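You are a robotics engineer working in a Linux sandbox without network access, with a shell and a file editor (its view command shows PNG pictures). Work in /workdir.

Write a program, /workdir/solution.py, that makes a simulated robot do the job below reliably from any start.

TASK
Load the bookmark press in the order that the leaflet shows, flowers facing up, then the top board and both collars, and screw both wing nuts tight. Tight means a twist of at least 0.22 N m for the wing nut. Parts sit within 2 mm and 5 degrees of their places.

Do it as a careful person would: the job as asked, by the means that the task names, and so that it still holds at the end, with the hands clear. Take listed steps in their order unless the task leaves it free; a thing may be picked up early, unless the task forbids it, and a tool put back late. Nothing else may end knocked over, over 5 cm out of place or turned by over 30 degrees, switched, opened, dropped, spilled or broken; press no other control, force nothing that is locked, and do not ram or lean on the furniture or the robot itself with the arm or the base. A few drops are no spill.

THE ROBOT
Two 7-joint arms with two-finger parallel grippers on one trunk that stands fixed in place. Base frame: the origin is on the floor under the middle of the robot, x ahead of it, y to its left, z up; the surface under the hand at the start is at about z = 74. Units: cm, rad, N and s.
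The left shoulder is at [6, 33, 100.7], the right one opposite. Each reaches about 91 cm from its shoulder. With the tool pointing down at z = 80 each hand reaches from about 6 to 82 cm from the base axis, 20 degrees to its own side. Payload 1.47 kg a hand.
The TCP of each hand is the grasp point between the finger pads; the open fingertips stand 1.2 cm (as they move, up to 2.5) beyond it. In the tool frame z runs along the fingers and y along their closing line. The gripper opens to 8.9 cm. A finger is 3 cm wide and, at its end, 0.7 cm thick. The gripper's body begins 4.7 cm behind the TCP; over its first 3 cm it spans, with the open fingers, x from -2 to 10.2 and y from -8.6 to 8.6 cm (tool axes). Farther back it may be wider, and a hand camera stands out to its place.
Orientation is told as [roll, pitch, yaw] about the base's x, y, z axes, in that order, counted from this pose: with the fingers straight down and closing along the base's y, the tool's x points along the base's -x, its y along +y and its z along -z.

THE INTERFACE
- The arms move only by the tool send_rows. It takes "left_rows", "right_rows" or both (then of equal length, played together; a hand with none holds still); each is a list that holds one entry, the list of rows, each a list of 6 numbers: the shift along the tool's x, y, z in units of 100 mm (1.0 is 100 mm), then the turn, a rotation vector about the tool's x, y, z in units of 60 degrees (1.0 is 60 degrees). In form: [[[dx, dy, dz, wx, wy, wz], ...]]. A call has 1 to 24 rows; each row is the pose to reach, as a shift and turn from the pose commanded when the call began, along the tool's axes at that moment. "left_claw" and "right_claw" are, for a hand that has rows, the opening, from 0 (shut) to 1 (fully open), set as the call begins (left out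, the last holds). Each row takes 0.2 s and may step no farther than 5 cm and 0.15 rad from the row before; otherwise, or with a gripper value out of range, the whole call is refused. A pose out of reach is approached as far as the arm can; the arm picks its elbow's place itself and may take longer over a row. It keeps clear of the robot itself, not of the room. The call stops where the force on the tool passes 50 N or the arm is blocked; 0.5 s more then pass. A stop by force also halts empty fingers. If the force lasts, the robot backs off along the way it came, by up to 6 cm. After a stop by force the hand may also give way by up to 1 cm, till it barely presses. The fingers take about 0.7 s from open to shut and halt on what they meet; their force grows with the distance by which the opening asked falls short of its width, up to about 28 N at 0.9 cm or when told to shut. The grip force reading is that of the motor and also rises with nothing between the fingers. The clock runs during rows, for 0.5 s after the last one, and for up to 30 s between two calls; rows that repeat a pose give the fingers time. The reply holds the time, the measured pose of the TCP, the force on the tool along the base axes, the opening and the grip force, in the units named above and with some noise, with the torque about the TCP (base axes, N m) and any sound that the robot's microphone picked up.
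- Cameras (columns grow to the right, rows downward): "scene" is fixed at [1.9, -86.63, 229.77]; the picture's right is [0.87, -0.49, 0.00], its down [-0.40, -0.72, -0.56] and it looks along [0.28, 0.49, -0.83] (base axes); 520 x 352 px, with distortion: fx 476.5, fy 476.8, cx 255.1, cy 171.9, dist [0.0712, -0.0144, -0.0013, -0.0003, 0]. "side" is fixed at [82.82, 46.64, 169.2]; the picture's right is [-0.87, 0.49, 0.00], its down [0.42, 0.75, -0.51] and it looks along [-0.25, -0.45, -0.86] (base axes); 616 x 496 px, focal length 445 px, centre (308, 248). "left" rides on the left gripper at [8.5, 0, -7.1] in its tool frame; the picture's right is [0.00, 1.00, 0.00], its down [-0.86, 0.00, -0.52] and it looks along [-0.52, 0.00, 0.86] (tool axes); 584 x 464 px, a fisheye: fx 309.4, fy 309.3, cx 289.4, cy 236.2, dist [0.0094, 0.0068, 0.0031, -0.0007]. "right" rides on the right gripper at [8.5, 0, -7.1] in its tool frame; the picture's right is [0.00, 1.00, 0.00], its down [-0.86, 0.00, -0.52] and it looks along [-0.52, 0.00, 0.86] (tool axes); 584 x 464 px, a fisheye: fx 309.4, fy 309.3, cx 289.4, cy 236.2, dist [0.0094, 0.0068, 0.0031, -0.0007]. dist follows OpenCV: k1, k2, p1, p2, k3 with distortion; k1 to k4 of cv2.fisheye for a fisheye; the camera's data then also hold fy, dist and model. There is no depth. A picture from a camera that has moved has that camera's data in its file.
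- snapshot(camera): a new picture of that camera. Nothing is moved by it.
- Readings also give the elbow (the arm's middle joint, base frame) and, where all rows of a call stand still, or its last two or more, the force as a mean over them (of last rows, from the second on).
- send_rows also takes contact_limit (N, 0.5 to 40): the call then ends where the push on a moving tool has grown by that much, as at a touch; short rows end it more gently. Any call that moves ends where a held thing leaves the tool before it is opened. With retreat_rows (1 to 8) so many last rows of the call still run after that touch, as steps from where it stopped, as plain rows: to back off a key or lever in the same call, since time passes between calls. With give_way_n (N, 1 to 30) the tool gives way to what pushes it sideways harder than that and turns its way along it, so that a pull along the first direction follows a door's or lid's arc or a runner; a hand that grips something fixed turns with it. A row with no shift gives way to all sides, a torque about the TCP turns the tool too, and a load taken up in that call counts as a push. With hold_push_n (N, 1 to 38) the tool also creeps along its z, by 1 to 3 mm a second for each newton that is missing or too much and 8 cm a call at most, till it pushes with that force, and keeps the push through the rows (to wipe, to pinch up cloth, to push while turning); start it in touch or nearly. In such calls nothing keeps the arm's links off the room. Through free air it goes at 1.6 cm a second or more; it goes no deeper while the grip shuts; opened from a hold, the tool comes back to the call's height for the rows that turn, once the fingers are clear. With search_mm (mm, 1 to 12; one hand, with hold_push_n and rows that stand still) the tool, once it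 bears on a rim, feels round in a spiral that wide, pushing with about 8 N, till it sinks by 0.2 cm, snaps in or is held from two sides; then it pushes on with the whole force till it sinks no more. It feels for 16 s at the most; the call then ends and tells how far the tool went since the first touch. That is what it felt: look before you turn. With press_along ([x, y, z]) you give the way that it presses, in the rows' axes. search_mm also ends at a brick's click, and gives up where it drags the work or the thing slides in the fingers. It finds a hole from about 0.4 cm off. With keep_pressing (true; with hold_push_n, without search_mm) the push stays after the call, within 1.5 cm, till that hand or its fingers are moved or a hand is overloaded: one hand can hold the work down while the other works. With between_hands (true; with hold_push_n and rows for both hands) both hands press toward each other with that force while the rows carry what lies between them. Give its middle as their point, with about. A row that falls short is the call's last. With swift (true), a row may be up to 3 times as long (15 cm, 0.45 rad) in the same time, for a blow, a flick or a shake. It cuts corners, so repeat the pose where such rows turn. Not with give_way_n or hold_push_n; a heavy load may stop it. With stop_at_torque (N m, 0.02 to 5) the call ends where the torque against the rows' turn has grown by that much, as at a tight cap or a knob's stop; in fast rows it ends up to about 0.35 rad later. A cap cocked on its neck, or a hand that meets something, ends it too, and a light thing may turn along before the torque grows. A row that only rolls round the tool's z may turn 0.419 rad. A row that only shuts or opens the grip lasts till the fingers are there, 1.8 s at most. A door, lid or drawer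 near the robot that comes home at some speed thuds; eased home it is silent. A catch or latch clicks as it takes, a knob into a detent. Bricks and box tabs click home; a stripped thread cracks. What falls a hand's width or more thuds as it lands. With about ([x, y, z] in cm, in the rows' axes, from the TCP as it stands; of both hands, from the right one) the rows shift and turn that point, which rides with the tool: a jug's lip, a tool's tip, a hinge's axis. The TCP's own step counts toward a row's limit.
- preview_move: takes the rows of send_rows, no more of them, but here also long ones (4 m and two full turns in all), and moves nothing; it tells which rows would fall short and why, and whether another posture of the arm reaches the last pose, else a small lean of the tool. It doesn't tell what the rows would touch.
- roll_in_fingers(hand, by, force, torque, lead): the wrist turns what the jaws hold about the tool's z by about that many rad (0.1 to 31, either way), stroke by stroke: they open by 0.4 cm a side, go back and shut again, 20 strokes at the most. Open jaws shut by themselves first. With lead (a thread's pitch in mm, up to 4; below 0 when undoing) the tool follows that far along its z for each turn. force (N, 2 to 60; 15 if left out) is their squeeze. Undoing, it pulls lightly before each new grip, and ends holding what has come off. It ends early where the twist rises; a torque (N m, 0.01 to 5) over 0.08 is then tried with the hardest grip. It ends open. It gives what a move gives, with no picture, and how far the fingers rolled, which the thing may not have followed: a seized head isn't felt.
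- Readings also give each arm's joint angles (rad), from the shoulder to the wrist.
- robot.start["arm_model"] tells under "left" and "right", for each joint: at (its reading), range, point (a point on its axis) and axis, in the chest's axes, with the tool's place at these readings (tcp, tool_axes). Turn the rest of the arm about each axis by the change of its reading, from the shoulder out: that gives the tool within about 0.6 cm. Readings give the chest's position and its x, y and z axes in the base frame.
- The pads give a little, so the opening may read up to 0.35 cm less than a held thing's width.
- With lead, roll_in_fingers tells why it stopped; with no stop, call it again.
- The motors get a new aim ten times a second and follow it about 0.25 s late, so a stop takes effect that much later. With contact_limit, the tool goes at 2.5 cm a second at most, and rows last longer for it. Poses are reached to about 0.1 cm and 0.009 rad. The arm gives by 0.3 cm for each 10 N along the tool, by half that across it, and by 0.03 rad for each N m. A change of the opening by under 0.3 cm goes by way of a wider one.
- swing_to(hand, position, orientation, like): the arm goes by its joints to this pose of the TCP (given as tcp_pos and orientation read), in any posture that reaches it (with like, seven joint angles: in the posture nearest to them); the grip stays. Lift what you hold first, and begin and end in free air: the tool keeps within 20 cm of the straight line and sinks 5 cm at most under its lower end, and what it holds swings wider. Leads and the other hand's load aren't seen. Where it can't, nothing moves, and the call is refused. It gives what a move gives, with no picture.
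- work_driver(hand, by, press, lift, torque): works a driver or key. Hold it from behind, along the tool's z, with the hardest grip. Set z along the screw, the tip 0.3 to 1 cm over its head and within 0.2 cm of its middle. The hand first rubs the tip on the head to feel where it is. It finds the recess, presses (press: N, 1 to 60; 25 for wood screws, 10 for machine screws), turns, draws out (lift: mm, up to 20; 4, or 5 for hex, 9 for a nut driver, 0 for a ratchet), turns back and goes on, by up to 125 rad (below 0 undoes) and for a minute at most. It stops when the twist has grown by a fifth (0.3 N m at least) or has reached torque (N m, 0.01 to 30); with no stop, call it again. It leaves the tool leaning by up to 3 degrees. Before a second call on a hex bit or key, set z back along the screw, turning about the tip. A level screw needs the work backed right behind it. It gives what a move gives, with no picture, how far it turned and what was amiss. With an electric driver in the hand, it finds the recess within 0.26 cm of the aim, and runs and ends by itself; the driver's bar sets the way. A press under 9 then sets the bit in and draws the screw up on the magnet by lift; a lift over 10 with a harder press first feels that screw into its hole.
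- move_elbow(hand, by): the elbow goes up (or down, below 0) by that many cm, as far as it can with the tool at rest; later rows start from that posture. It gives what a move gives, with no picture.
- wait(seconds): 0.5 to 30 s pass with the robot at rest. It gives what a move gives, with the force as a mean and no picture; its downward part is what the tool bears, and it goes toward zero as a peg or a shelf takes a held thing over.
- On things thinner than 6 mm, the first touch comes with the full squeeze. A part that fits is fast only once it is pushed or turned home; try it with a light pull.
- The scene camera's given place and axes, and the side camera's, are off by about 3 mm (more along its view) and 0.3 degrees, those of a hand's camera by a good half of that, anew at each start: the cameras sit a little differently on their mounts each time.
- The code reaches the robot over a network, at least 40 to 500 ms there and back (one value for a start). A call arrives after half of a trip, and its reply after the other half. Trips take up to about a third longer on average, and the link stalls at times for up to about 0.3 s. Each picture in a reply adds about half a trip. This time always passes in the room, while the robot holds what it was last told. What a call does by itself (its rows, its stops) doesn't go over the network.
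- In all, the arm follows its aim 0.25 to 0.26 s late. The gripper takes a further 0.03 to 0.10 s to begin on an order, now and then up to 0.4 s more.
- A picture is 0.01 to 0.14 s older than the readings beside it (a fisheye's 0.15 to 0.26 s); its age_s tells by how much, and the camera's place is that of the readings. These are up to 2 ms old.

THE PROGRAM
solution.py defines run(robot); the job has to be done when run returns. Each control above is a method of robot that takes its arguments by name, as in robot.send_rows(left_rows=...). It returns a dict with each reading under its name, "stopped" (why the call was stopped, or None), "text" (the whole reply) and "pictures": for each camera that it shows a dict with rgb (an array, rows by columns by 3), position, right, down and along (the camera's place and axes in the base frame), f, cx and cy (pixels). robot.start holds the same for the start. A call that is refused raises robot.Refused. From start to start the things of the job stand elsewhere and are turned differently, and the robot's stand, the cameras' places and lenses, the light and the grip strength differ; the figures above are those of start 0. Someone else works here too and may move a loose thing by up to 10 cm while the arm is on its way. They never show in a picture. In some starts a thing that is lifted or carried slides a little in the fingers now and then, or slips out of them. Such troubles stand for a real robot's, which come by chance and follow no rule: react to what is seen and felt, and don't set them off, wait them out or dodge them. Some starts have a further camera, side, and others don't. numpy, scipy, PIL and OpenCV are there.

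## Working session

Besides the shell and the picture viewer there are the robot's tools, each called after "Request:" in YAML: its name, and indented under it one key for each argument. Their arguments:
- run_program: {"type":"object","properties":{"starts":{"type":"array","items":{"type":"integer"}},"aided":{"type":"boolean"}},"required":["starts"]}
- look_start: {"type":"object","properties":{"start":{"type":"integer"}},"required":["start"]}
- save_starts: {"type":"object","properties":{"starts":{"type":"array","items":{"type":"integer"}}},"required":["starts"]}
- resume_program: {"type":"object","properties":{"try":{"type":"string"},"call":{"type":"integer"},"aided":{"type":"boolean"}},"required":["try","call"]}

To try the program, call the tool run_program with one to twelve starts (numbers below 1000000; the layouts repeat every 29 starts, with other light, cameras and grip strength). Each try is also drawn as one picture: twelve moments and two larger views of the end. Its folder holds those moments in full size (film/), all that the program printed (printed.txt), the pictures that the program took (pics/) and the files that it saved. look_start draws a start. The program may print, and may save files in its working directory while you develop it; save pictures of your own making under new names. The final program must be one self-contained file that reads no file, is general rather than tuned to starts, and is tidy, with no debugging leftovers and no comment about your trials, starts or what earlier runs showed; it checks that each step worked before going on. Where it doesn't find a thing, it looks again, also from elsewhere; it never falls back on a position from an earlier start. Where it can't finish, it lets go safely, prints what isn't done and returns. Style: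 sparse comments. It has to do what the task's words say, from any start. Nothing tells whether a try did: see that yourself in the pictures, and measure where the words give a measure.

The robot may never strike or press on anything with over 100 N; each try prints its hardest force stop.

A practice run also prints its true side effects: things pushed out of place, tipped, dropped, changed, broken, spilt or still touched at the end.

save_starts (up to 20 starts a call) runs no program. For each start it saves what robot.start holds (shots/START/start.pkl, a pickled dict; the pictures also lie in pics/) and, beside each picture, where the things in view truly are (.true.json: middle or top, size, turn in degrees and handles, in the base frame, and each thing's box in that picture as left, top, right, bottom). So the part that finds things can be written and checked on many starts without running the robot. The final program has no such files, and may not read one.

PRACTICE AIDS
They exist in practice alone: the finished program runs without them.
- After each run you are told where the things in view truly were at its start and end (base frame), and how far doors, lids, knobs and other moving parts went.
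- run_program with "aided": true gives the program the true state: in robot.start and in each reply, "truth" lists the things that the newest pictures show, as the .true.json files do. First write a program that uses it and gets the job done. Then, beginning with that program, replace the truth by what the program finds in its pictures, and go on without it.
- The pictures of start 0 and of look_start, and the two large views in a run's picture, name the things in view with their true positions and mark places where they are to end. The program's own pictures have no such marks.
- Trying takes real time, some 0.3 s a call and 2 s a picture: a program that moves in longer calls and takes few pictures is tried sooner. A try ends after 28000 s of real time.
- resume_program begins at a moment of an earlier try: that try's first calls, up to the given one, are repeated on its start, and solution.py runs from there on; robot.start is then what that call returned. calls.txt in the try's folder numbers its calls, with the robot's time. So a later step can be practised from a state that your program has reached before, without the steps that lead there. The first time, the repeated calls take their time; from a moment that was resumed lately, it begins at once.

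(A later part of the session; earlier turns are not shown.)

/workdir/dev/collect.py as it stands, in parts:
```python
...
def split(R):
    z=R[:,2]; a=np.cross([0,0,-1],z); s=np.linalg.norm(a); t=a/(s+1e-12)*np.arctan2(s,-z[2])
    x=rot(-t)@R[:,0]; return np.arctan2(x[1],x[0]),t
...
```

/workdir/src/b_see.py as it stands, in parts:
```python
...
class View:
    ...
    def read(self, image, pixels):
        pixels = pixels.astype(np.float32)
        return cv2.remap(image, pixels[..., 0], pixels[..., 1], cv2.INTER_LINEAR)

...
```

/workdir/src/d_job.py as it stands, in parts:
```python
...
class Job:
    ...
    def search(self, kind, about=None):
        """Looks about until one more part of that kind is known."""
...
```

Request:
run_program:
  starts: [462,463,464,465,466,467,468,469,470,471,472,473]
  aided: true

```text
start 462: the program ran to its end; ended at 1745 s after 761 calls; force stops 0; side effects: none; picture: runs/027_start462/film.png
truly, at the start (base frame, cm): press base middle [60.5, 1.3, 77.6], turned 83.0 degrees; felt pad middle [58.6, 33.2, 75.4], turned -85.0 degrees; pink blotter middle [46.1, -29.1, 75.3], turned -106.0 degrees; corrugated card middle [42.3, 31.6, 75.4], turned -85.0 degrees; white blotter middle [50.5, 32.4, 75.3], turned -85.0 degrees; corrugated card middle [53.9, -31.4, 75.4], turned -106.0 degrees; blue blotter middle [38.2, -26.8, 75.3], turned -106.0 degrees; felt pad middle [61.8, -33.6, 75.4], turned -106.0 degrees; top board middle [66.8, 34.0, 75.8], turned -85.0 degrees; brass collar middle [39.1, -7.2, 74.5], turned 129.0 degrees; brass collar middle [55.7, 18.9, 74.5], turned 167.0 degrees; wing nut middle [47.2, 0.5, 75.0], turned 141.0 degrees; wing nut middle [73.0, -10.3, 75.0],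 turned 173.0 degrees; layer rest middle [54.6, 32.8, 74.6], turned -85.0 degrees; layer rest middle [50.0, -30.2, 74.6], turned -106.0 degrees
truly, at the end (base frame, cm): press base middle [60.0, 1.5, 77.6], turned 80.0 degrees; felt pad middle [60.0, 1.4, 78.0], turned -100.0 degrees; pink blotter middle [59.9, 1.4, 76.2], turned -100.0 degrees; corrugated card middle [59.8, 1.4, 76.6], turned -100.0 degrees; white blotter middle [60.0, 1.4, 76.9], turned -100.0 degrees; corrugated card middle [60.1, 1.5, 77.2], turned -100.0 degrees; blue blotter middle [60.0, 1.4, 77.6], turned -100.0 degrees; felt pad middle [59.8, 1.3, 75.8], turned -100.0 degrees; top board middle [59.9, 1.6, 78.8], turned -100.0 degrees; brass collar middle [58.4, -7.1, 79.9], turned 104.0 degrees; brass collar middle [61.1, -11.8, 74.5], turned 26.0 degrees; wing nut middle [47.2, 0.5, 75.0], turned 141.0 degrees; wing nut middle [73.0, -10.3, 75.0], turned 173.0 degrees; layer rest middle [49.8, -30.7, 74.6], turned -107.0 degrees; layer rest middle [54.6, 32.8, 74.6], turned -85.0 degrees
Not done: collar, nut, nut (the collar would not go on)

start 463: the program ran to its end; ended at 1636 s after 861 calls; force stops 0; side effects: none; picture: runs/027_start463/film.png
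truly, at the start (base frame, cm): press base middle [61.3, 3.3, 77.6], turned -71.0 degrees; felt pad middle [63.9, 32.4, 75.4], turned -76.0 degrees; pink blotter middle [58.1, -29.9, 75.3], turned -87.0 degrees; corrugated card middle [48.0, 28.4, 75.4], turned -76.0 degrees; white blotter middle [55.9, 30.4, 75.3], turned -76.0 degrees; corrugated card middle [66.3, -29.5, 75.4], turned -87.0 degrees; blue blotter middle [49.9, -30.3, 75.3], turned -87.0 degrees; felt pad middle [74.5, -29.1, 75.4], turned -87.0 degrees; top board middle [83.1, 36.6, 74.6], turned 112.0 degrees; brass collar middle [42.8, 2.5, 74.5], turned 173.0 degrees; brass collar middle [50.2, -6.2, 74.5], turned -80.0 degrees; wing nut middle [78.1, -14.7, 75.0], turned 126.0 degrees; wing nut middle [47.9, -0.4, 75.0], turned -118.0 degrees; layer rest middle [62.2, -29.7, 74.6], turned -87.0 degrees; layer rest middle [59.9, 31.4, 74.6], turned -76.0 degrees
truly, at the end (base frame, cm): press base middle [61.1, 1.9, 77.6], turned -74.0 degrees; felt pad middle [61.2, 1.9, 78.0], turned -74.0 degrees; pink blotter middle [61.2, 1.8, 76.2], turned -74.0 degrees; corrugated card middle [61.2, 1.8, 77.3], turned -74.0 degrees; white blotter middle [61.1, 1.8, 76.9], turned -74.0 degrees; corrugated card middle [61.3, 1.9, 76.6], turned -74.0 degrees; blue blotter middle [61.2, 1.9, 77.6], turned -74.0 degrees; felt pad middle [61.2, 1.8, 75.8], turned -74.0 degrees; top board middle [61.2, 1.9, 78.9], turned 106.0 degrees; brass collar middle [63.6, -6.5, 80.0], turned 135.0 degrees; brass collar middle [58.8, 10.3, 80.0], turned 117.0 degrees; wing nut middle [63.5, -6.6, 81.5], turned -146.0 degrees; wing nut middle [58.7, 10.4, 81.5], turned -133.0 degrees

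start 464: the program ran to its end; ended at 712 s after 371 calls; force stops 0; side effects: none; picture: runs/027_start464/film.png
truly, at the start (base frame, cm): press base middle [45.9, 0.6, 77.6], turned -161.0 degrees; felt pad middle [66.6, 26.7, 75.4], turned -99.0 degrees; pink blotter middle [51.1, -30.3, 75.3], turned -81.0 degrees; corrugated card middle [50.4, 29.4, 75.4], turned -99.0 degrees; white blotter middle [58.5, 28.1, 75.3], turned -99.0 degrees; corrugated card middle [59.2, -29.0, 75.4], turned -81.0 degrees; blue blotter middle [43.0, -31.6, 75.3], turned -81.0 degrees; felt pad middle [67.3, -27.6, 75.4], turned -81.0 degrees; top board middle [74.7, 25.4, 75.8], turned -99.0 degrees; brass collar middle [88.3, 27.1, 74.5], turned -155.0 degrees; brass collar middle [60.9, -2.5, 74.5], turned 4.0 degrees; wing nut middle [77.2, 3.5, 75.0], turned 58.0 degrees; wing nut middle [71.4, 8.8, 75.0], turned -34.0 degrees; layer rest middle [55.1, -29.6, 74.6], turned -81.0 degrees; layer rest middle [62.5, 27.4, 74.6], turned -99.0 degrees
truly, at the end (base frame, cm): press base middle [45.9, 0.6, 77.6], turned -161.0 degrees; felt pad middle [45.8, 0.7, 78.0], turned -161.0 degrees; pink blotter middle [45.9, 0.6, 76.2], turned 19.0 degrees; corrugated card middle [45.9, 0.6, 77.2], turned -161.0 degrees; white blotter middle [45.9, 0.7, 76.9], turned -161.0 degrees; corrugated card middle [45.9, 0.7, 76.6], turned 19.0 degrees; blue blotter middle [46.0, 0.6, 77.6], turned 19.0 degrees; felt pad middle [45.9, 0.6, 75.8], turned 19.0 degrees; top board middle [46.0, 0.7, 78.8], turned -161.0 degrees; brass collar middle [54.2, 3.7, 81.3], turned 165.0 degrees; brass collar middle [37.5, -2.2, 79.9], turned 20.0 degrees; wing nut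 middle [77.2, 3.5, 75.0], turned 58.0 degrees; wing nut middle [71.4, 8.8, 75.0], turned -34.0 degrees; layer rest middle [55.1, -29.6, 74.6], turned -81.0 degrees
Not done: collar, nut, nut (no collar is to be seen)

start 465: the program ran to its end; ended at 987 s after 326 calls; force stops 0; side effects: none; picture: runs/027_start465/film.png
truly, at the start (base frame, cm): press base middle [62.5, 11.7, 77.6], turned 9.0 degrees; felt pad middle [58.8, 36.0, 75.4], turned -82.0 degrees; pink blotter middle [51.0, -22.0, 75.3], turned -91.0 degrees; corrugated card middle [42.6, 33.7, 75.4], turned -82.0 degrees; white blotter middle [50.7, 34.9, 75.3], turned -82.0 degrees; corrugated card middle [59.2, -22.1, 75.4], turned -91.0 degrees; blue blotter middle [42.8, -21.9, 75.3], turned -91.0 degrees; felt pad middle [67.4, -22.2, 75.4], turned -91.0 degrees; top board middle [70.3, 43.9, 75.8], turned 61.0 degrees; brass collar middle [39.8, -5.0, 74.5], turned -176.0 degrees; brass collar middle [43.6, 7.7, 74.5], turned -95.0 degrees; wing nut middle [39.3, 4.2, 75.0], turned 97.0 degrees; wing nut middle [63.2, -0.8, 75.0], turned -119.0 degrees; layer rest middle [54.8, 35.4, 74.6], turned -82.0 degrees; layer rest middle [55.1, -22.0, 74.6], turned -91.0 degrees
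truly, at the end (base frame, cm): press base middle [62.5, 11.7, 77.6], turned 9.0 degrees; felt pad middle [62.5, 11.6, 78.0], turned 9.0 degrees; pink blotter middle [62.6, 11.7, 76.2], turned -171.0 degrees; corrugated card middle [62.5, 11.7, 76.6], turned 9.0 degrees; white blotter middle [62.5, 11.7, 76.9], turned 9.0 degrees; corrugated card middle [62.5, 11.8, 77.2], turned -171.0 degrees; blue blotter middle [62.5, 11.6, 77.6], turned -171.0 degrees; felt pad middle [62.5, 11.7, 75.8], turned -171.0 degrees; top board middle [62.7, 11.7, 78.8], turned 9.0 degrees; brass collar middle [67.8, 8.4, 74.5], turned 116.0 degrees; brass collar middle [53.9, 10.3, 79.9], turned -94.0 degrees; wing nut middle [39.3, 4.2, 75.0], turned 97.0 degrees; wing nut middle [63.2, -0.8, 75.0], turned -119.0 degrees; layer rest middle [54.7, 35.5, 74.6], turned -82.0 degrees
Not done: collar, nut, nut (the collar would not go on)

start 466: the program ran to its end; ended at 1559 s after 753 calls; force stops 0; side effects: none; picture: runs/027_start466/film.png
truly, at the start (base frame, cm): press base middle [64.1, -2.7, 77.6], turned -107.0 degrees; felt pad middle [64.8, 24.2, 75.4], turned -87.0 degrees; pink blotter middle [59.8, -31.7, 75.3], turned -82.0 degrees; corrugated card middle [48.5, 23.4, 75.4], turned -87.0 degrees; white blotter middle [56.6, 23.8, 75.3], turned -87.0 degrees; corrugated card middle [67.9, -30.5, 75.4], turned -82.0 degrees; blue blotter middle [51.7, -32.8, 75.3], turned -82.0 degrees; felt pad middle [76.0, -29.4, 75.4], turned -82.0 degrees; top board middle [73.0, 24.7, 75.8], turned -87.0 degrees; brass collar middle [48.8, 7.0, 74.5], turned 128.0 degrees; brass collar middle [48.2, -12.3, 74.5], turned -104.0 degrees; wing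 nut middle [79.9, -8.2, 75.0], turned 11.0 degrees; wing nut middle [46.5, -1.9, 75.0], turned 33.0 degrees; layer rest middle [60.7, 24.0, 74.6], turned -87.0 degrees
truly, at the end (base frame, cm): press base middle [64.6, -3.5, 77.6], turned -106.0 degrees; felt pad middle [64.5, -3.5, 75.8], turned -106.0 degrees; pink blotter middle [64.6, -3.6, 76.2], turned 74.0 degrees; corrugated card middle [64.6, -3.6, 77.3], turned -106.0 degrees; white blotter middle [64.5, -3.6, 76.9], turned -106.0 degrees; corrugated card middle [64.6, -3.5, 76.6], turned 74.0 degrees; blue blotter middle [64.5, -3.5, 77.6], turned 74.0 degrees; felt pad middle [64.6, -3.6, 78.0], turned 73.0 degrees; top board middle [64.6, -3.5, 78.9], turned -107.0 degrees; brass collar middle [67.0, 4.9, 80.0], turned 27.0 degrees; brass collar middle [62.1, -11.9, 80.0], turned -111.0 degrees; wing nut middle [62.1, -11.9, 81.5], turned 53.0 degrees; wing nut middle [65.2, 5.6, 80.9], turned -20.0 degrees
Not done: nut (no nut is to be seen)

start 467: the program ran to its end; ended at 1374 s after 620 calls; force stops 0; side effects: none; picture: runs/027_start467/film.png
truly, at the start (base frame, cm): press base middle [37.5, 16.4, 77.6], turned 162.0 degrees; felt pad middle [55.2, 38.7, 75.4], turned -111.0 degrees; pink blotter middle [48.1, -10.5, 75.3], turned -80.0 degrees; corrugated card middle [39.8, 44.6, 75.4], turned -111.0 degrees; white blotter middle [47.5, 41.7, 75.3], turned -111.0 degrees; corrugated card middle [56.2, -9.2, 75.4], turned -80.0 degrees; blue blotter middle [40.1, -11.9, 75.3], turned -80.0 degrees; felt pad middle [64.3, -7.8, 75.4], turned -80.0 degrees; top board middle [62.8, 35.8, 75.8], turned -111.0 degrees; brass collar middle [65.1, 13.4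, 74.5], turned 87.0 degrees; brass collar middle [62.1, 9.3, 74.5], turned -58.0 degrees; wing nut middle [70.1, 10.8, 75.0], turned 47.0 degrees; wing nut middle [72.4, -5.4, 75.0], turned 82.0 degrees; layer rest middle [51.3, 40.2, 74.6], turned -111.0 degrees; layer rest middle [52.2, -9.8, 74.6], turned -80.0 degrees
truly, at the end (base frame, cm): press base middle [35.9, 15.9, 77.6], turned 163.0 degrees; felt pad middle [35.9, 16.0, 78.0], turned 162.0 degrees; pink blotter middle [35.8, 16.0, 76.2], turned 163.0 degrees; corrugated card middle [35.9, 16.0, 77.3], turned 163.0 degrees; white blotter middle [35.9, 16.0, 76.9], turned 163.0 degrees; corrugated card middle [35.8, 15.9, 76.6], turned 163.0 degrees; blue blotter middle [35.9, 15.9, 77.6], turned -17.0 degrees; felt pad middle [35.8, 16.0, 75.8], turned 163.0 degrees; top board middle [35.9, 16.0, 78.9], turned 162.0 degrees; brass collar middle [27.5, 18.6, 80.0], turned -9.0 degrees; brass collar middle [44.3, 13.4, 80.0], turned 114.0 degrees; wing nut middle [46.8, 16.8, 74.7], turned 164.0 degrees; wing nut middle [27.5, 18.5, 81.5], turned 152.0 degrees; layer rest middle [51.3, 40.2, 74.6], turned -111.0 degrees
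Not done: nut (no nut is to be seen)

start 468: the program ran to its end; ended at 1699 s after 847 calls; force stops 0; side effects: none; picture: runs/027_start468/film.png
truly, at the start (base frame, cm): press base middle [45.7, 11.3, 77.6], turned 179.0 degrees; felt pad middle [59.4, 37.1, 75.4], turned -90.0 degrees; pink blotter middle [46.3, -20.9, 75.3], turned -104.0 degrees; corrugated card middle [43.0, 37.0, 75.4], turned -90.0 degrees; white blotter middle [51.2, 37.1, 75.3], turned -90.0 degrees; corrugated card middle [54.3, -22.9, 75.4], turned -104.0 degrees; blue blotter middle [38.4, -18.9, 75.3], turned -104.0 degrees; felt pad middle [62.3, -24.9, 75.4], turned -104.0 degrees; top board middle [67.6, 37.1, 75.8], turned -90.0 degrees; brass collar middle [77.8, 27.6, 74.5], turned 76.0 degrees; brass collar middle [62.3, 2.7, 74.5], turned 87.0 degrees; wing nut middle [75.6, 8.6, 75.0], turned -165.0 degrees; wing nut middle [71.5, 2.9, 75.0], turned 103.0 degrees; layer rest middle [55.3, 37.1, 74.6], turned -90.0 degrees; layer rest middle [50.3, -21.9, 74.6], turned -104.0 degrees
truly, at the end (base frame, cm): press base middle [45.7, 10.6, 77.6], turned 171.0 degrees; felt pad middle [45.8, 10.5, 78.0], turned 171.0 degrees; pink blotter middle [45.7, 10.6, 76.2], turned 171.0 degrees; corrugated card middle [45.8, 10.6, 77.3], turned 171.0 degrees; white blotter middle [45.8, 10.6, 76.9], turned 171.0 degrees; corrugated card middle [45.7, 10.6, 76.6], turned 171.0 degrees; blue blotter middle [45.7, 10.7, 77.6], turned 171.0 degrees; felt pad middle [45.9, 10.6, 75.8], turned 171.0 degrees; top board middle [45.7, 10.5, 78.9], turned 171.0 degrees; brass collar middle [37.0, 11.9, 80.0], turned -10.0 degrees; brass collar middle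 [54.4, 9.3, 80.0], turned 170.0 degrees; wing nut middle [54.4, 9.3, 81.5], turned 164.0 degrees; wing nut middle [37.0, 11.9, 81.5], turned 65.0 degrees; layer rest middle [55.3, 37.1, 74.6], turned -90.0 degrees; layer rest middle [50.3, -21.9, 74.6], turned -104.0 degrees

start 469: the program ran to its end; ended at 743 s after 399 calls; force stops 0; side effects: none; picture: runs/027_start469/film.png
truly, at the start (base frame, cm): press base middle [45.4, -8.1, 77.6], turned -67.0 degrees; felt pad middle [65.4, 17.4, 75.4], turned -94.0 degrees; pink blotter middle [58.5, -39.2, 75.3], turned -96.0 degrees; corrugated card middle [49.1, 18.6, 75.4], turned -94.0 degrees; white blotter middle [57.2, 18.0, 75.3], turned -94.0 degrees; corrugated card middle [66.6, -40.1, 75.4], turned -96.0 degrees; blue blotter middle [50.3, -38.3, 75.3], turned -96.0 degrees; felt pad middle [74.8, -41.0, 75.4], turned -96.0 degrees; top board middle [88.1, 21.3, 74.6], turned 29.0 degrees; brass collar middle [67.6, -17.2, 74.5], turned 20.0 degrees; brass collar middle [60.2, -11.6, 74.5], turned -163.0 degrees; wing nut middle [73.2, -8.6, 75.0], turned 6.0 degrees; wing nut middle [78.6, -25.3, 75.0], turned -154.0 degrees; layer rest middle [62.5, -39.7, 74.6], turned -96.0 degrees; layer rest middle [61.3, 17.7, 74.6], turned -94.0 degrees
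truly, at the end (base frame, cm): press base middle [45.4, -8.1, 77.6], turned -67.0 degrees; felt pad middle [45.4, -8.1, 78.0], turned -67.0 degrees; pink blotter middle [45.5, -8.1, 76.2], turned 113.0 degrees; corrugated card middle [45.4, -8.1, 76.6], turned -67.0 degrees; white blotter middle [45.5, -8.1, 76.9], turned -67.0 degrees; corrugated card middle [45.5, -8.1, 77.2], turned 113.0 degrees; blue blotter middle [45.4, -8.0, 77.6], turned 113.0 degrees; felt pad middle [45.5, -8.0, 75.8], turned 113.0 degrees; top board middle [45.4, -8.1, 78.8], turned 113.0 degrees; brass collar middle [41.9, 0.0, 79.9], turned -107.0 degrees; brass collar middle [37.8, -2.7, 74.9], turned -65.0 degrees; wing nut middle [73.2, -8.6, 75.0], turned 6.0 degrees; wing nut middle [78.6, -25.3, 75.0], turned -154.0 degrees
Not done: collar, nut, nut (no collar is to be seen)

start 470: the program ran to its end; ended at 1536 s after 819 calls; force stops 0; side effects: none; picture: runs/027_start470/film.png
truly, at the start (base frame, cm): press base middle [37.9, 9.0, 77.6], turned 33.0 degrees; felt pad middle [55.6, 37.1, 75.4], turned -72.0 degrees; pink blotter middle [54.5, -24.8, 75.3], turned -76.0 degrees; corrugated card middle [40.0, 31.9, 75.4], turned -72.0 degrees; white blotter middle [47.8, 34.5, 75.3], turned -72.0 degrees; corrugated card middle [62.5, -22.8, 75.4], turned -76.0 degrees; blue blotter middle [46.6, -26.8, 75.3], turned -76.0 degrees; felt pad middle [70.4, -20.9, 75.4], turned -76.0 degrees; top board middle [81.9, 42.8, 74.6], turned -76.0 degrees; brass collar middle [66.0, 19.6, 74.5], turned -19.0 degrees; brass collar middle [69.9, 2.9, 74.5], turned 56.0 degrees; wing nut middle [66.0, 7.9, 75.0], turned 40.0 degrees; wing nut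 middle [71.6, -3.5, 75.0], turned 148.0 degrees; layer rest middle [58.5, -23.8, 74.6], turned -76.0 degrees; layer rest middle [51.7, 35.8, 74.6], turned -72.0 degrees
truly, at the end (base frame, cm): press base middle [37.1, 8.5, 77.6], turned 31.0 degrees; felt pad middle [37.2, 8.5, 78.0], turned 31.0 degrees; pink blotter middle [37.2, 8.4, 76.2], turned 31.0 degrees; corrugated card middle [37.2, 8.5, 77.3], turned 31.0 degrees; white blotter middle [37.2, 8.4, 76.9], turned 31.0 degrees; corrugated card middle [37.2, 8.5, 76.6], turned 31.0 degrees; blue blotter middle [37.1, 8.5, 77.6], turned 31.0 degrees; felt pad middle [37.1, 8.4, 75.8], turned 31.0 degrees; top board middle [37.3, 8.4, 78.9], turned 31.0 degrees; brass collar middle [29.6, 4.0, 80.0], turned -44.0 degrees; brass collar middle [44.8, 13.0, 80.0], turned -180.0 degrees; wing nut middle [29.6, 4.0, 81.5], turned -49.0 degrees; wing nut middle [44.7, 13.0, 81.5], turned 154.0 degrees; layer rest middle [51.7, 35.8, 74.6], turned -72.0 degrees

start 471: the program ran to its end; ended at 2051 s after 1032 calls; force stops 0; side effects: none; picture: runs/027_start471/film.png
truly, at the start (base frame, cm): press base middle [57.7, 8.8, 77.6], turned 155.0 degrees; felt pad middle [69.5, 36.2, 75.4], turned -96.0 degrees; pink blotter middle [58.6, -18.6, 75.3], turned -113.0 degrees; corrugated card middle [53.2, 37.9, 75.4], turned -96.0 degrees; white blotter middle [61.3, 37.0, 75.3], turned -96.0 degrees; corrugated card middle [66.2, -21.8, 75.4], turned -113.0 degrees; blue blotter middle [51.0, -15.5, 75.3], turned -113.0 degrees; felt pad middle [73.8, -24.9, 75.4], turned -113.0 degrees; top board middle [83.4, 25.9, 75.3], turned 92.0 degrees; brass collar middle [60.1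, 21.8, 74.5], turned 66.0 degrees; brass collar middle [81.0, 3.3, 74.5], turned -56.0 degrees; wing nut middle [53.0, 21.6, 75.0], turned 148.0 degrees; wing nut middle [74.7, 13.5, 75.0], turned -11.0 degrees; layer rest middle [62.4, -20.2, 74.6], turned -113.0 degrees; layer rest middle [65.4, 36.6, 74.6], turned -96.0 degrees
truly, at the end (base frame, cm): press base middle [58.9, 7.4, 77.6], turned 152.0 degrees; felt pad middle [59.0, 7.4, 78.0], turned 152.0 degrees; pink blotter middle [58.9, 7.3, 76.2], turned 152.0 degrees; corrugated card middle [58.9, 7.4, 77.3], turned 152.0 degrees; white blotter middle [59.0, 7.3, 76.9], turned 152.0 degrees; corrugated card middle [58.8, 7.5, 76.6], turned 152.0 degrees; blue blotter middle [58.9, 7.3, 77.6], turned -28.0 degrees; felt pad middle [59.0, 7.4, 75.8], turned 152.0 degrees; top board middle [58.9, 7.3, 78.9], turned -28.0 degrees; brass collar middle [66.7, 3.2, 80.0], turned -125.0 degrees; brass collar middle [51.2, 11.4, 80.0], turned -179.0 degrees; wing nut middle [51.1, 11.5, 81.5], turned 160.0 degrees; wing nut middle [66.7, 3.3, 81.5], turned 147.0 degrees

start 472: the program ran to its end; ended at 1046 s after 387 calls; force stops 0; side effects: none; picture: runs/027_start472/film.png
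truly, at the start (base frame, cm): press base middle [35.6, -5.5, 77.6], turned 178.0 degrees; felt pad middle [63.9, 21.7, 75.4], turned -95.0 degrees; pink blotter middle [50.4, -37.3, 75.3], turned -86.0 degrees; corrugated card middle [47.5, 23.0, 75.4], turned -95.0 degrees; white blotter middle [55.7, 22.3, 75.3], turned -95.0 degrees; corrugated card middle [58.6, -36.8, 75.4], turned -86.0 degrees; blue blotter middle [42.3, -37.8, 75.3], turned -86.0 degrees; felt pad middle [66.8, -36.3, 75.4], turned -86.0 degrees; top board middle [72.1, 21.0, 75.8], turned -95.0 degrees; brass collar middle [60.5, -9.3, 74.5], turned -161.0 degrees; brass collar middle [50.1, -14.5, 74.5], turned -33.0 degrees; wing nut middle [68.4, -1.3, 75.0], turned 23.0 degrees; wing nut middle [54.9, -1.3, 75.0], turned 141.0 degrees; layer rest middle [54.5, -37.0, 74.6], turned -86.0 degrees; layer rest middle [59.8, 22.0, 74.6], turned -95.0 degrees
truly, at the end (base frame, cm): press base middle [35.5, -5.6, 77.6], turned 178.0 degrees; felt pad middle [35.5, -5.5, 78.0], turned -1.0 degrees; pink blotter middle [35.5, -5.7, 76.2], turned -2.0 degrees; corrugated card middle [35.5, -5.5, 77.2], turned -2.0 degrees; white blotter middle [35.5, -5.6, 76.9], turned -2.0 degrees; corrugated card middle [35.5, -5.5, 76.6], turned -2.0 degrees; blue blotter middle [35.5, -5.5, 77.6], turned -2.0 degrees; felt pad middle [35.6, -5.5, 75.8], turned -2.0 degrees; top board middle [35.4, -5.6, 78.8], turned -2.0 degrees; brass collar middle [26.7, -5.3, 79.9], turned -130.0 degrees; brass collar middle [31.0, -9.4, 74.9], turned 99.0 degrees; wing nut middle [68.4, -1.3, 75.0], turned 23.0 degrees; wing nut middle [54.9, -1.3, 75.0], turned 141.0 degrees; layer rest middle [54.5, -37.0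, 74.6], turned -86.0 degrees
Not done: collar, nut, nut (no collar is to be seen)

start 473: the program ran to its end; ended at 1711 s after 807 calls; force stops 0; side effects: none; picture: runs/027_start473/film.png
truly, at the start (base frame, cm): press base middle [62.6, 9.0, 77.6], turned 116.0 degrees; felt pad middle [56.8, 36.3, 75.4], turned -92.0 degrees; pink blotter middle [56.8, -25.8, 75.3], turned -81.0 degrees; corrugated card middle [40.4, 36.9, 75.4], turned -92.0 degrees; white blotter middle [48.6, 36.6, 75.3], turned -92.0 degrees; corrugated card middle [64.9, -24.5, 75.4], turned -81.0 degrees; blue blotter middle [48.7, -27.1, 75.3], turned -81.0 degrees; felt pad middle [73.0, -23.2, 75.4], turned -81.0 degrees; top board middle [76.1, 44.4, 74.6], turned 72.0 degrees; brass collar middle [47.6, 17.1, 74.5], turned -13.0 degrees; brass collar middle [45.9, -7.9, 74.5], turned 139.0 degrees; wing nut middle [73.8, -1.5, 75.0], turned -108.0 degrees; wing nut middle [83.6, -21.8, 75.0], turned -96.0 degrees; layer rest middle [60.9, -25.1, 74.6], turned -81.0 degrees; layer rest middle [52.7, 36.4, 74.6], turned -92.0 degrees
truly, at the end (base frame, cm): press base middle [62.1, 8.0, 77.6], turned 119.0 degrees; felt pad middle [62.1, 7.9, 78.0], turned 119.0 degrees; pink blotter middle [62.1, 8.0, 76.2], turned 120.0 degrees; corrugated card middle [62.1, 8.0, 77.3], turned 120.0 degrees; white blotter middle [62.0, 8.0, 76.9], turned 120.0 degrees; corrugated card middle [62.1, 8.0, 76.6], turned 120.0 degrees; blue blotter middle [62.1, 8.0, 77.6], turned 119.0 degrees; felt pad middle [62.1, 8.0, 75.8], turned 120.0 degrees; top board middle [62.2, 8.0, 78.9], turned -61.0 degrees; brass collar middle [57.8, 15.6, 80.0], turned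 -154.0 degrees; brass collar middle [66.4, 0.3, 80.0], turned 180.0 degrees; wing nut middle [57.8, 15.6, 81.5], turned 170.0 degrees; wing nut middle [66.4, 0.3, 81.5], turned -136.0 degrees; layer rest middle [52.7, 36.4, 74.6], turned -92.0 degrees
```

```bash
cd /workdir; for s in 462 464 465 466 467 469 472; do echo == $s; grep -a "TRUTH\|INJECT\|LOST\|shove\|drag\|fetch\|restage\|searched\|UNREACH\|rim\|landed" runs/027_start$s/log.txt | awk '/INJECT/{buf=""} {buf=buf"\n"$0} END{print buf}' | cut -c1-150 | head -$([ $s = 462 ] && echo 30 || echo 8); done; for s in $(seq 462 473); do echo -n "$s: "; grep -a "INJECT\|LOST\|DONE\|on rim" runs/027_start$s/log.txt | awk '/INJECT/{f=1} f{printf "%s ", substr($2,1,1) substr($3,1,1)} END{print ""}'; done
```

```text
== 462

[743] INJECT collar [63.076 -6.384 73.995] local [-7.306 -3.51   0.   ] roll 0.009 BASE [60.483  1.295 73.995] 1.449
[746] LOST collar [63.076 -6.384 73.995]
[749] TRUTH [('lar', [58.4, -7.1, 79.9], 104), ('lar', [63.2, -6.3, 74.5], 73)]
[749] searched collar [('collar', array([63.12 , -6.359, 74.   ]), 0.0, 1.07)]
[749] shove collar [63.12  -6.359 74.   ] 0.000 10.000 4.590 0.000 1.260 1.570 right [ 61.901 -16.284  74.   ]
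[756] LOST collar [ 61.901 -16.284  74.   ]
[758] TRUTH [('lar', [58.4, -7.1, 79.9], 104), ('lar', [61.1, -11.8, 74.5], 26)]
[758] searched collar [('collar', array([ 61.031, -11.751,  74.   ]), 0.0, 1.1)]
== 464

[316] INJECT collar [54.279  3.712 73.999] local [8.899 0.205 0.   ] roll -0.010 BASE [45.913  0.671 73.999] 0.326
[319] LOST collar [54.279  3.712 73.999]
[322] TRUTH [('lar', [37.5, -2.2, 79.9], 20)]
[322] collar landed False [-0.056  0.005 -0.   ] {0:0.281 1:0.357}
[326] collar landed False [-0.061  0.036 -0.   ] {0:0.281 1:0.286}
[368] searched collar []
== 465

[289] INJECT collar [70.677 11.885 73.999] local [ 8.168 -0.986  0.   ] roll -0.063 BASE [62.454 11.637 73.999] 0.150
[292] LOST collar [70.677 11.885 73.999]
[294] TRUTH [('lar', [67.8, 8.4, 74.5], 116), ('lar', [53.9, 10.3, 79.9], -94)]
[294] searched collar [('collar', array([67.792,  8.431, 74.   ]), 0.0, 1.11)]
[294] LOST collar [67.792  8.431 74.   ]
[296] searched collar [('collar', array([67.802,  8.418, 74.001]), 0.0, 1.11)]
[296] LOST collar [67.802  8.418 74.001]
== 466

[372] INJECT nut [66.148  5.987 73.995] local [8.927 0.633 0.   ] roll -0.055 BASE [64.076 -2.719 73.995] 1.266
[375] LOST nut [66.148  5.987 73.995]
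[377] TRUTH [('nut', [79.9, -8.2, 75.0], 11), ('nut', [65.0, 6.5, 80.8], -15)]
[415] searched nut [('nut', array([79.956, -8.184, 74.   ]), 0.0, 0.7), ('nut', array([65.313,  6.356, 79.5  ]), 0.0, 0.57)]
[415] fetch nut [79.956 -8.184 74.   ] right False cost 1.400 skew 0.000 [-0.045  0.     3.088]
[424] TRUTH [('nut', [79.9, -8.3, 75.1], 11), ('nut', [65.0, 6.5, 80.8], -15)]
[425] restage [ 71. -12.  74.]
== 467

[341] INJECT nut [46.042 14.3   73.993] local [-8.846 -0.616  0.   ] roll 0.053 BASE [37.431 16.417 73.993] 2.831
[344] LOST nut [46.042 14.3   73.993]
[346] TRUTH [('nut', [49.5, 17.2, 74.7], -11), ('nut', [72.4, -5.4, 75.0], 82)]
[350] searched nut [('toppled nut', array([49.55, 17.6 , 74.  ]), 0.0, 0.66), ('nut', array([72.335, -5.385, 74.   ]), 0.0, 0.62)]
[350] fetch nut [72.335 -5.385 74.   ] right False cost 0.400 skew 0.000 [ 0.004 -0.     2.864]
[353] fetch nut [72.358 -5.419 73.997] right False cost 0.400 skew 0.000 [-0.004  0.     2.864]
[360] TRUTH [('nut', [49.5, 17.2, 74.7], -11), ('nut', [72.4, -5.4, 75.1], 82)]
== 469

[298] INJECT collar [41.174 -0.783 74.   ] local [8.443 1.015 0.   ] roll 0.086 BASE [45.408 -8.158 74.   ] 1.972
[301] LOST collar [41.174 -0.783 74.   ]
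[303] TRUTH [('lar', [47.8, -17.6, 79.9], -104), ('lar', [37.8, -2.7, 74.9], -65)]
[343] searched collar [('collar', array([ 47.796, -17.646,  79.5  ]), 0.0, 0.92)]
[343] fetch collar [ 47.796 -17.646  79.5  ] right True cost 0.000 skew 0.000 [-0.     0.     2.672]
[353] TRUTH [('lar', [37.8, -2.7, 74.9], -65)]
[361] TRUTH [('lar', [41.9, 0.0, 79.9], -107), ('lar', [37.8, -2.7, 74.9], -65)]
== 472

[303] INJECT collar [28.864 -8.346 73.999] local [6.555 3.019 0.   ] roll 0.064 BASE [35.514 -5.541 73.999] 3.109
[306] LOST collar [28.864 -8.346 73.999]
[308] TRUTH [('lar', [26.7, -5.3, 79.9], -130), ('lar', [31.0, -9.4, 74.9], 99)]
[313] searched collar [('collar', array([30.996, -9.408, 74.   ]), 0.0, 0.56)]
[313] fetch collar [30.996 -9.408 74.   ] right False cost 0.700 skew 0.000 [ 0.    -0.7    2.672]
[315] on rim [30.945 -9.306 74.   ] 0.171 {0:0.750 1:1.000 2:1.000}
[315] LOST collar [30.945 -9.306 74.   ]
462: Ic Lc Ic Lc or or Lc Lc Dc or Lc or or or Lc or Lc or or or Lc or or or Lc Ic Lc or or or Lc or or Lc or or Lc or or or Lc or or or Lc or or or Lc or or or Lc or or or Lc Ic Lc Lc 
463: Ic Lc Ic Lc Ic Lc Dc Ic Lc Ic Lc or or or Lc Ic Lc or Dc In Ln Dn Ln Ln Ln Ln In Ln Ln Ln Ln Dn 
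464: Ic Lc Ic Lc or or or Lc Ic Lc Dc Ic Lc Ic Lc or Lc Ic Lc 
465: Ic Lc Ic Lc Ic Lc Dc or or or Lc Ic Lc Lc Lc Lc Lc Lc Lc Lc Lc Lc Lc Lc Lc Lc Lc 
466: Ic Lc Ic Lc Ic Lc Dc or Lc or or or Lc or or or Lc Ic Lc Ic Lc Ic Lc Dc In Ln Dn Ln Ln Ln Ln 
467: Ic Lc Ic Lc Ic Lc Dc Ic Lc Ic Lc or or Lc Ic Lc Dc In Ln Dn Ln Ln Ln Ln Ln 
468: Ic Lc or Ic Lc Ic Lc or or or Lc Dc or or or Lc Ic Lc Ic Lc or or or Lc Ic Lc Dc In Ln Dn In Ln Ln Dn 
469: Ic Lc Ic Lc Ic Lc Dc 
470: Ic Lc Ic Lc Ic Lc Dc Ic Lc or or Lc Ic Lc Ic Lc Dc In Ln Ln Dn In Ln Ln Ln Dn 
471: Ic Lc or Ic Lc or or or Lc or Lc or or or Lc Ic Lc Lc Dc or or Lc or or or Lc or Lc or Lc or Lc or Lc or Lc or Lc or Lc or Lc or or or Lc Ic Lc Ic Lc Lc Lc Dc In Ln Dn Ln In Ln Ln Dn 
472: Ic Lc Ic Lc Ic Lc Dc or or or Lc Ic Lc Ic Lc or Lc or Lc or Lc or Lc 
473: Ic Lc Ic Lc Ic Lc Dc or Lc Ic Lc Ic Lc or Ic Lc Dc In Ln Dn Ln Ln Ln In Ln Dn 
```

```bash
cd /workdir; grep -a "TRUTH\|INJECT\|LOST\|shove\|drag\|fetch\|restage\|UNREACH\|rim" runs/027_start462/log.txt | awk '/DONE collar|rim/{f=1} f' | sed "s/('lar', \[58.4, -7.1, 79.9\], 104)//" | cut -c1-120 | sed -n 14,62p; echo; grep -a "TRUTH\|INJECT\|LOST\|shove\|drag\|fetch\|restage\|UNREACH\|rim\|DONE" runs/027_start471/log.txt | awk '/DONE collar/{f=1} f' | cut -c1-140 | sed -n 1,45p
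```

```text
[362] TRUTH [('lar', [60.6, -5.9, 80.4], 139)]
[367] restage [ 59. -15.  74.]
[373] fetch collar [ 59. -15.  74.] right True cost 0.000 skew 0.000 [0.    0.    2.672]
[375] TRUTH [('lar', [59.2, -15.0, 74.5], 144), ('lar', [60.7, -5.9, 80.4], 140)]
[380] TRUTH [('lar', [59.2, -15.0, 74.6], 143), ('lar', [60.7, -5.9, 80.4], 140)]
[382] LOST collar [ 59.062 -15.113  76.519]
[384] TRUTH [('lar', [59.5, -15.3, 74.5], 144), ('lar', [60.7, -5.9, 80.4], 140)]
[384] fetch collar [ 59.442 -15.349  74.   ] right True cost 0.000 skew 0.000 [-0.     0.     2.672]
[391] TRUTH [('lar', [59.5, -15.4, 74.5], 144), ('lar', [60.7, -5.9, 80.4], 140)]
[394] TRUTH [('lar', [60.7, -5.9, 80.4], 140)]
[408] TRUTH [('lar', [60.7, -5.8, 80.4], 140)]
[421] restage [ 59. -15.  74.]
[426] fetch collar [ 59. -15.  74.] right True cost 0.000 skew 0.000 [-0.     0.     2.672]
[428] TRUTH [('lar', [59.1, -14.9, 74.5], 144), ('lar', [60.7, -5.9, 80.4], 141)]
[433] TRUTH [('lar', [59.1, -15.0, 74.5], 143), ('lar', [60.7, -5.9, 80.4], 141)]
[436] TRUTH [('lar', [60.7, -5.9, 80.4], 141)]
[450] TRUTH [('lar', [60.8, -5.8, 80.4], 141)]
[458] restage [ 50. -12.  74.]
[464] fetch collar [ 50. -12.  74.] right True cost 0.000 skew 0.000 [-0.     0.     2.672]
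[466] TRUTH [('lar', [50.1, -12.0, 74.5], 143), ('lar', [60.8, -5.8, 80.4], 141)]
[474] TRUTH [('lar', [60.8, -5.8, 80.4], 141)]
[481] TRUTH [('lar', [60.9, -5.8, 80.4], 142)]
[489] TRUTH [('lar', [59.5, -7.3, 79.9], 108), ('lar', [61.3, -6.1, 80.4], 145)]
[489] drag toppled collar [60.559 -5.936 79.498] 0.000 0.000 7.000 0.000 0.000 0.350 0.000 left [67.559 -5.936 74.   ] -
[492] on rim [60.449 -5.539 79.498] 0.945 {0:0.500 1:0.500 2:0.500}
[492] LOST collar [60.559 -5.936 79.498]
[497] fetch collar [61.21 -6.12 79.5 ] right False cost 0.700 skew 0.000 [0.606 0.35  2.672]
[499] on rim [61.295 -6.136 79.499] 0.936 {0:0.812 1:0.938 2:0.500}
[499] drag toppled collar [61.295 -6.136 79.499] 0.000 0.000 7.000 0.000 0.000 0 1.570 right [68.295 -6.136 74.   ] -0.0
[501] on rim [61.265 -6.094 79.497] 0.951 {0:0.938 1:0.938 2:0.700}
[501] drag toppled collar [61.265 -6.094 79.497] 0.000 0.000 7.000 0.000 0.000 0 1.570 right [68.265 -6.094 74.   ] 0.95
[503] on rim [61.243 -6.111 79.496] 0.945 {0:1.000 1:1.000 2:0.600}
[508] LOST collar [68.265 -6.094 74.   ]
[510] TRUTH [('lar', [59.5, -7.4, 79.9], 107), ('lar', [63.8, -9.8, 74.9], 21)]
[518] fetch collar [ 64.071 -10.511  74.   ] right True cost 0.000 skew 0.000 [0.    0.    2.672]
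[520] on rim [ 64.207 -10.464  74.   ] 2.660 {0:0.562 1:0.250 2:0.100}
[520] LOST collar [ 64.071 -10.511  74.   ]
[524] fetch collar [63.735 -9.806 74.   ] right False cost 0.700 skew 0.000 [0.7   0.    2.672]
[526] on rim [63.693 -9.898 73.999] 1.937 {0:1.000 1:1.000 2:1.000}
[526] shove toppled collar [63.693 -9.898 73.999] 0.000 10.000 3.805 0.000 1.260 1.570 right [ 55.812 -16.054  74.   ]
[528] on rim [63.714 -9.88  73.999] 1.931 {0:0.938 1:0.938 2:0.600}
[528] shove toppled collar [63.714 -9.88  73.999] 0.000 10.000 3.805 0.000 1.260 1.570 right [ 55.834 -16.036  74.   ]
[530] on rim [63.698 -9.886 73.998] 1.931 {0:0.938 1:0.938 2:0.700}
[535] LOST collar [ 55.834 -16.036  74.   ]
[537] TRUTH [('lar', [58.5, -7.1, 79.9], 104), ('lar', [58.5, -12.3, 74.9], -103)]
[547] fetch collar [ 58.501 -12.293  74.   ] right True cost 0.000 skew 0.000 [ 0.    -0.     2.672]
[549] on rim [ 58.448 -12.283  73.999] 2.916 {0:0.875 1:1.000 2:0.900}
[549] shove toppled collar [ 58.448 -12.283  73.999] 0.000 10.000 2.627 0.350 0.420 -1.570 right [49.745 -7.358 74.   ]
[552] on rim [ 58.509 -12.309  73.998] -0.234 {0:1.000 1:1.000 2:1.000}

[399] DONE collar
[399] shove toppled collar [63.978  0.742 74.   ] 0.000 10.000 3.105 0.650 1.260 -1.570 right [53.985  1.105 74.   ]
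[403] on rim [64.15   0.719 74.   ] 1.156 {0:1.000 1:0.938 2:1.000}
[403] shove toppled collar [64.15   0.719 74.   ] 0.000 10.000 3.105 0.650 1.260 -1.570 right [54.157  1.083 74.   ]
[405] on rim [64.147  0.738 73.999] 1.147 {0:1.000 1:1.000 2:1.000}
[410] LOST collar [54.157  1.083 74.   ]
[414] TRUTH [('lar', [62.7, 1.3, 74.9], 142), ('lar', [49.6, 11.9, 79.9], -174)]
[414] fetch collar [62.8    1.257 74.   ] left False cost 4.500 skew 0.000 [-0.939 -1.627  2.837]
[417] on rim [62.872  1.313 73.999] 0.885 {0:0.750 1:1.000 2:1.000}
[417] shove toppled collar [62.872  1.313 73.999] 0.000 10.000 5.854 0.350 -0.420 1.570 right [71.966 -2.847 74.   ]
[421] on rim [62.869  1.312 73.998] 0.894 {0:1.000 1:0.938 2:1.000}
[421] shove toppled collar [62.869  1.312 73.998] 0.000 10.000 5.854 0.350 -0.420 1.570 right [71.963 -2.848 74.   ]
[423] on rim [62.875  1.318 73.997] 0.880 {0:1.000 1:0.750 2:1.000}
[428] LOST collar [71.963 -2.848 74.   ]
[430] TRUTH [('lar', [71.5, -2.2, 74.9], 155), ('lar', [49.6, 11.9, 79.9], -174)]
[438] fetch collar [71.614 -2.61  74.   ] right False cost 0.400 skew 0.000 [-0.003 -0.002  2.809]
[440] on rim [71.724 -2.377 74.   ] 1.425 {0:0.375 1:0.500 2:0.800}
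[440] LOST collar [71.614 -2.61  74.   ]
[450] fetch collar [71.437 -2.824 74.   ] right False cost 0.400 skew 0.000 [-0.003 -0.002  2.809]
[452] on rim [71.472 -2.924 74.   ] 0.031 {0:0.375 1:0.312 2:0.500}
[452] LOST collar [71.437 -2.824 74.   ]
[462] fetch collar [71.39  -2.858 74.   ] right False cost 0.400 skew 0.000 [-0.003 -0.002  2.809]
[464] on rim [71.504 -2.922 74.   ] 0.222 {0:0.312 1:0.625 2:0.300}
[464] LOST collar [71.39  -2.858 74.   ]
[474] fetch collar [71.403 -2.85  74.   ] right False cost 0.400 skew 0.000 [-0.003 -0.002  2.809]
[476] on rim [71.443 -2.831 74.   ] 2.018 {0:0.312 1:0.625 2:0.200}
[476] LOST collar [71.403 -2.85  74.   ]
[486] fetch collar [71.524 -2.701 74.   ] right False cost 0.400 skew 0.000 [-0.003 -0.002  2.809]
[488] on rim [71.546 -2.43  74.   ] 2.893 {0:0.312 1:0.625 2:0.500}
[488] LOST collar [71.524 -2.701 74.   ]
[498] fetch collar [71.582 -2.63  74.   ] right False cost 0.400 skew 0.000 [-0.003 -0.002  2.809]
[500] on rim [71.735 -2.392 74.   ] 1.439 {0:0.438 1:0.438 2:0.700}
[500] LOST collar [71.582 -2.63  74.   ]
[510] fetch collar [71.353 -2.877 74.   ] right False cost 0.400 skew 0.000 [-0.003 -0.002  2.809]
[512] on rim [71.491 -2.903 74.   ] 0.137 {0:0.375 1:0.500 2:0.500}
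[512] LOST collar [71.353 -2.877 74.   ]
[522] fetch collar [71.413 -2.846 74.   ] right False cost 0.400 skew 0.000 [-0.003 -0.002  2.809]
[524] on rim [71.609 -2.752 73.999] 0.304 {0:0.438 1:0.375 2:0.300}
[524] LOST collar [71.413 -2.846 74.   ]
[534] fetch collar [71.567 -2.558 74.   ] right False cost 0.400 skew 0.000 [-0.003 -0.002  2.809]
[536] on rim [71.775 -2.229 74.   ] 1.158 {0:0.812 1:0.750 2:0.800}
[536] fetch collar [71.775 -2.229 74.   ] right True cost 0.200 skew 0.000 [-0.003  0.     3.129]
[538] on rim [71.719 -2.165 73.999] 1.142 {0:1.000 1:1.000 2:0.400}
[538] fetch collar [71.719 -2.165 73.999] right True cost 0.200 skew 0.000 [-0.003  0.     3.129]
[540] on rim [71.7   -2.242 73.998] 1.138 {0:1.000 1:1.000 2:1.000}
```

```bash
cd /workdir; cat > /tmp/t4.py <<'EOF'
import glob,re
import numpy as np
n=0;lifts=0
for f in sorted(glob.glob('/workdir/runs/0[12]*/log.txt')):
    L=open(f,errors='replace').read().split('\n')
    for i,l in enumerate(L):
        lifts+=bool(re.search(r'\] (DONE|restage|INJECT) (collar|nut)',l))
        m=re.match(r'\[(\d+)\] LOST (collar|nut) \[(.*?)\]',l)
        if m:
            p=np.array(m[3].split(),float)
            if p[2]>74.5 and abs(p[2]-79.5)>0.05:
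                mv=[x for x in L[max(0,i-4):i] if ' mv ' in x][-1:]; nx=[x for x in L[i:i+90] if 'searched' in x][:1]
                print(f.split('/')[3],m[1],m[2],p,'|',re.sub(r' err.*?op',' op',mv[0])[:50] if mv else '', '|', re.findall(r"\('([a-z ]+)', array\((.*?)\)",nx[0]) if nx else '')
print(lifts)
EOF
python /tmp/t4.py | cut -c1-230
```

```text
016_start128 241 collar [ 55.747 -10.842  83.921] | [240]  mv r 4 [ 55.78 -10.91  86.75] op 0.00 F [0. | []
016_start84 231 collar [55.163 22.736 82.537] | [230]  mv l 4 [55.06 22.81 85.24] op 0.00 F [ 0.2  | []
016_start88 343 collar [67.503 11.996 82.63 ] | [342]  mv l 4 [67.54 12.02 85.31] op 0.00 F [0.2 0 | []
016_start90 211 collar [54.755 11.379 82.491] | [210]  mv l 4 [54.88 11.39 85.14] op 0.00 F [-0.4  | []
016_start92 479 collar [51.872 -6.348 82.499] | [478]  mv l 4 [51.89 -6.33 85.18] op 0.01 F [-0.1  | []
016_start92 539 nut [73.135 -8.7   82.474] | [538]  mv r 4 [73.14 -8.72 85.2 ] op 0.00 F [-0.1  | []
016_start93 446 nut [51.175  4.125 80.129] | [445]  mv r 17 [51.08  4.45 83.06] op 0.00 F [-0.7 | []
017_start118 258 collar [55.745 -6.338 82.709] | [257]  mv l 2 [55.75 -6.28 85.29] op 0.00 F [ 0.6  | []
017_start118 296 nut [ 54.247 -13.914  82.815] | [295]  mv r 2 [ 54.3  -13.85  85.43] op 0.02 F [0. | []
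017_start118 477 nut [60.262  8.738 82.645] | [476]  mv l 2 [60.22  8.76 85.29] op 0.00 F [ 0.   | []
017_start120 214 collar [30.617 15.685 82.588] | [213]  mv l 10 [30.68 15.74 85.34] op 0.00 F [-0.7 | []
017_start120 260 collar [47.643 14.179 82.727] | [259]  mv l 7 [47.71 14.23 85.37] op 0.00 F [ 0.1  | []
017_start120 303 nut [30.558 15.769 82.75 ] | [302]  mv l 7 [30.6  15.76 85.37] op 0.02 F [-0.2  | []
017_start120 483 nut [47.024 13.694 82.768] | [482]  mv l 2 [47.08 13.76 85.56] op 0.00 F [ 0.3  | []
017_start130 281 collar [ 31.555 -18.277  82.85 ] | [280]  mv r 2 [ 31.61 -18.25  85.45] op 0.00 F [0. | []
021_start320 384 nut [53.463 10.309 85.505] | [383]  mv l 20 [53.75 10.62 88.14] op 0.00 F [ 0.4 | []
021_start347 228 nut [49.393  6.259 79.283] | [227]  mv l 19 [49.58  6.3  81.95] op 0.00 F [ 0.2 | []
022_start353 125 collar [ 60.251 -11.687  76.419] | [124]  mv r 9 [ 60.28 -11.59  79.17] op 0.00 F [ 0 | []
024_start413 455 nut [41.157  9.249 77.841] | [454]  mv l 10 [40.77 10.52 80.81] op 0.02 F [0.2  | [('nut', '[41.05,  9.15, 74.  ]'), ('toppled nut', '[53.85, 17.55, 74.  ]'), ('nut', '[46.85, 40.65, 74.  ]'), ('toppled nut', '[46
024_start422 670 nut [ 59.497 -14.299  77.858] | [669]  mv r 10 [ 57.69 -13.48  80.36] op 0.00 F [- | [('nut', '[ 59.25, -14.35,  74.  ]'), ('toppled nut', '[71.25, 21.5 , 74.  ]')]
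025_start439 406 nut [68.092  2.862 76.53 ] | [405]  mv l 9 [68.06  2.82 79.25] op 0.01 F [ 0.9  | [('nut', '[75.6 ,  8.65, 74.  ]'), ('nut', '[68. ,  2.9, 74. ]')]
026_start452 616 nut [69.226 14.124 77.998] | [615]  mv l 10 [69.23 14.13 80.45] op 0.01 F [-1.  | [('nut', '[68.75, 25.75, 74.  ]'), ('toppled nut', '[65.45, 12.2 , 74.  ]'), ('nut', '[69.65, 30.5 , 74.  ]')]
026_start456 682 nut [34.502  5.487 77.868] | [681]  mv l 10 [34.49  5.48 80.32] op 0.00 F [-0.1 | [('toppled nut', '[35.3 ,  5.25, 74.  ]'), ('nut', '[45.35, 34.55, 74.  ]')]
026_start459 176 collar [60.743  0.823 87.097] | [175]  mv l 10 [60.71  0.92 89.75] op 0.00 F [-0.8 | [('collar', '[68.422, -1.378, 74.   ]'), ('collar', '[61.077, -7.302, 74.   ]')]
026_start459 220 collar [53.296  6.212 82.968] | [219]  mv l 13 [53.36  6.2  85.66] op 0.00 F [ 0.  | [('collar', '[49.928,  3.908, 79.499]')]
026_start461 370 nut [38.357 21.227 82.655] | [369]  mv l 15 [38.4  21.27 85.43] op 0.00 F [-0.5 | [('nut', '[38.4 , 20.95, 74.  ]'), ('toppled nut', '[45.25, 24.75, 74.  ]'), ('nut', '[23.042, 44.956, 74.   ]')]
027_start462 268 collar [55.658  5.539 84.749] | [267]  mv l 13 [56.09  6.09 87.49] op 0.00 F [ 1.4 | [('collar', '[41.885, -4.919, 74.   ]'), ('collar', '[55.65 , 18.856, 74.   ]')]
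027_start462 329 collar [ 52.587 -10.577  82.69 ] | [328]  mv r 11 [ 52.6  -10.62  85.35] op 0.01 F [  | [('collar', '[ 52.65 , -10.365,  74.   ]'), ('toppled collar', '[60.559, -5.936, 79.498]')]
027_start462 382 collar [ 59.062 -15.113  76.519] | [381]  mv r 9 [ 59.07 -15.08  79.19] op 0.00 F [ 0 | [('collar', '[ 59.442, -15.349,  74.   ]'), ('toppled collar', '[60.559, -5.936, 79.498]')]
027_start471 616 collar [48.38  12.575 86.55 ] | [615]  mv l 11 [48.45 12.54 89.23] op 0.00 F [-0.7 | [('collar', '[39.412, 13.032, 74.   ]')]
432
```

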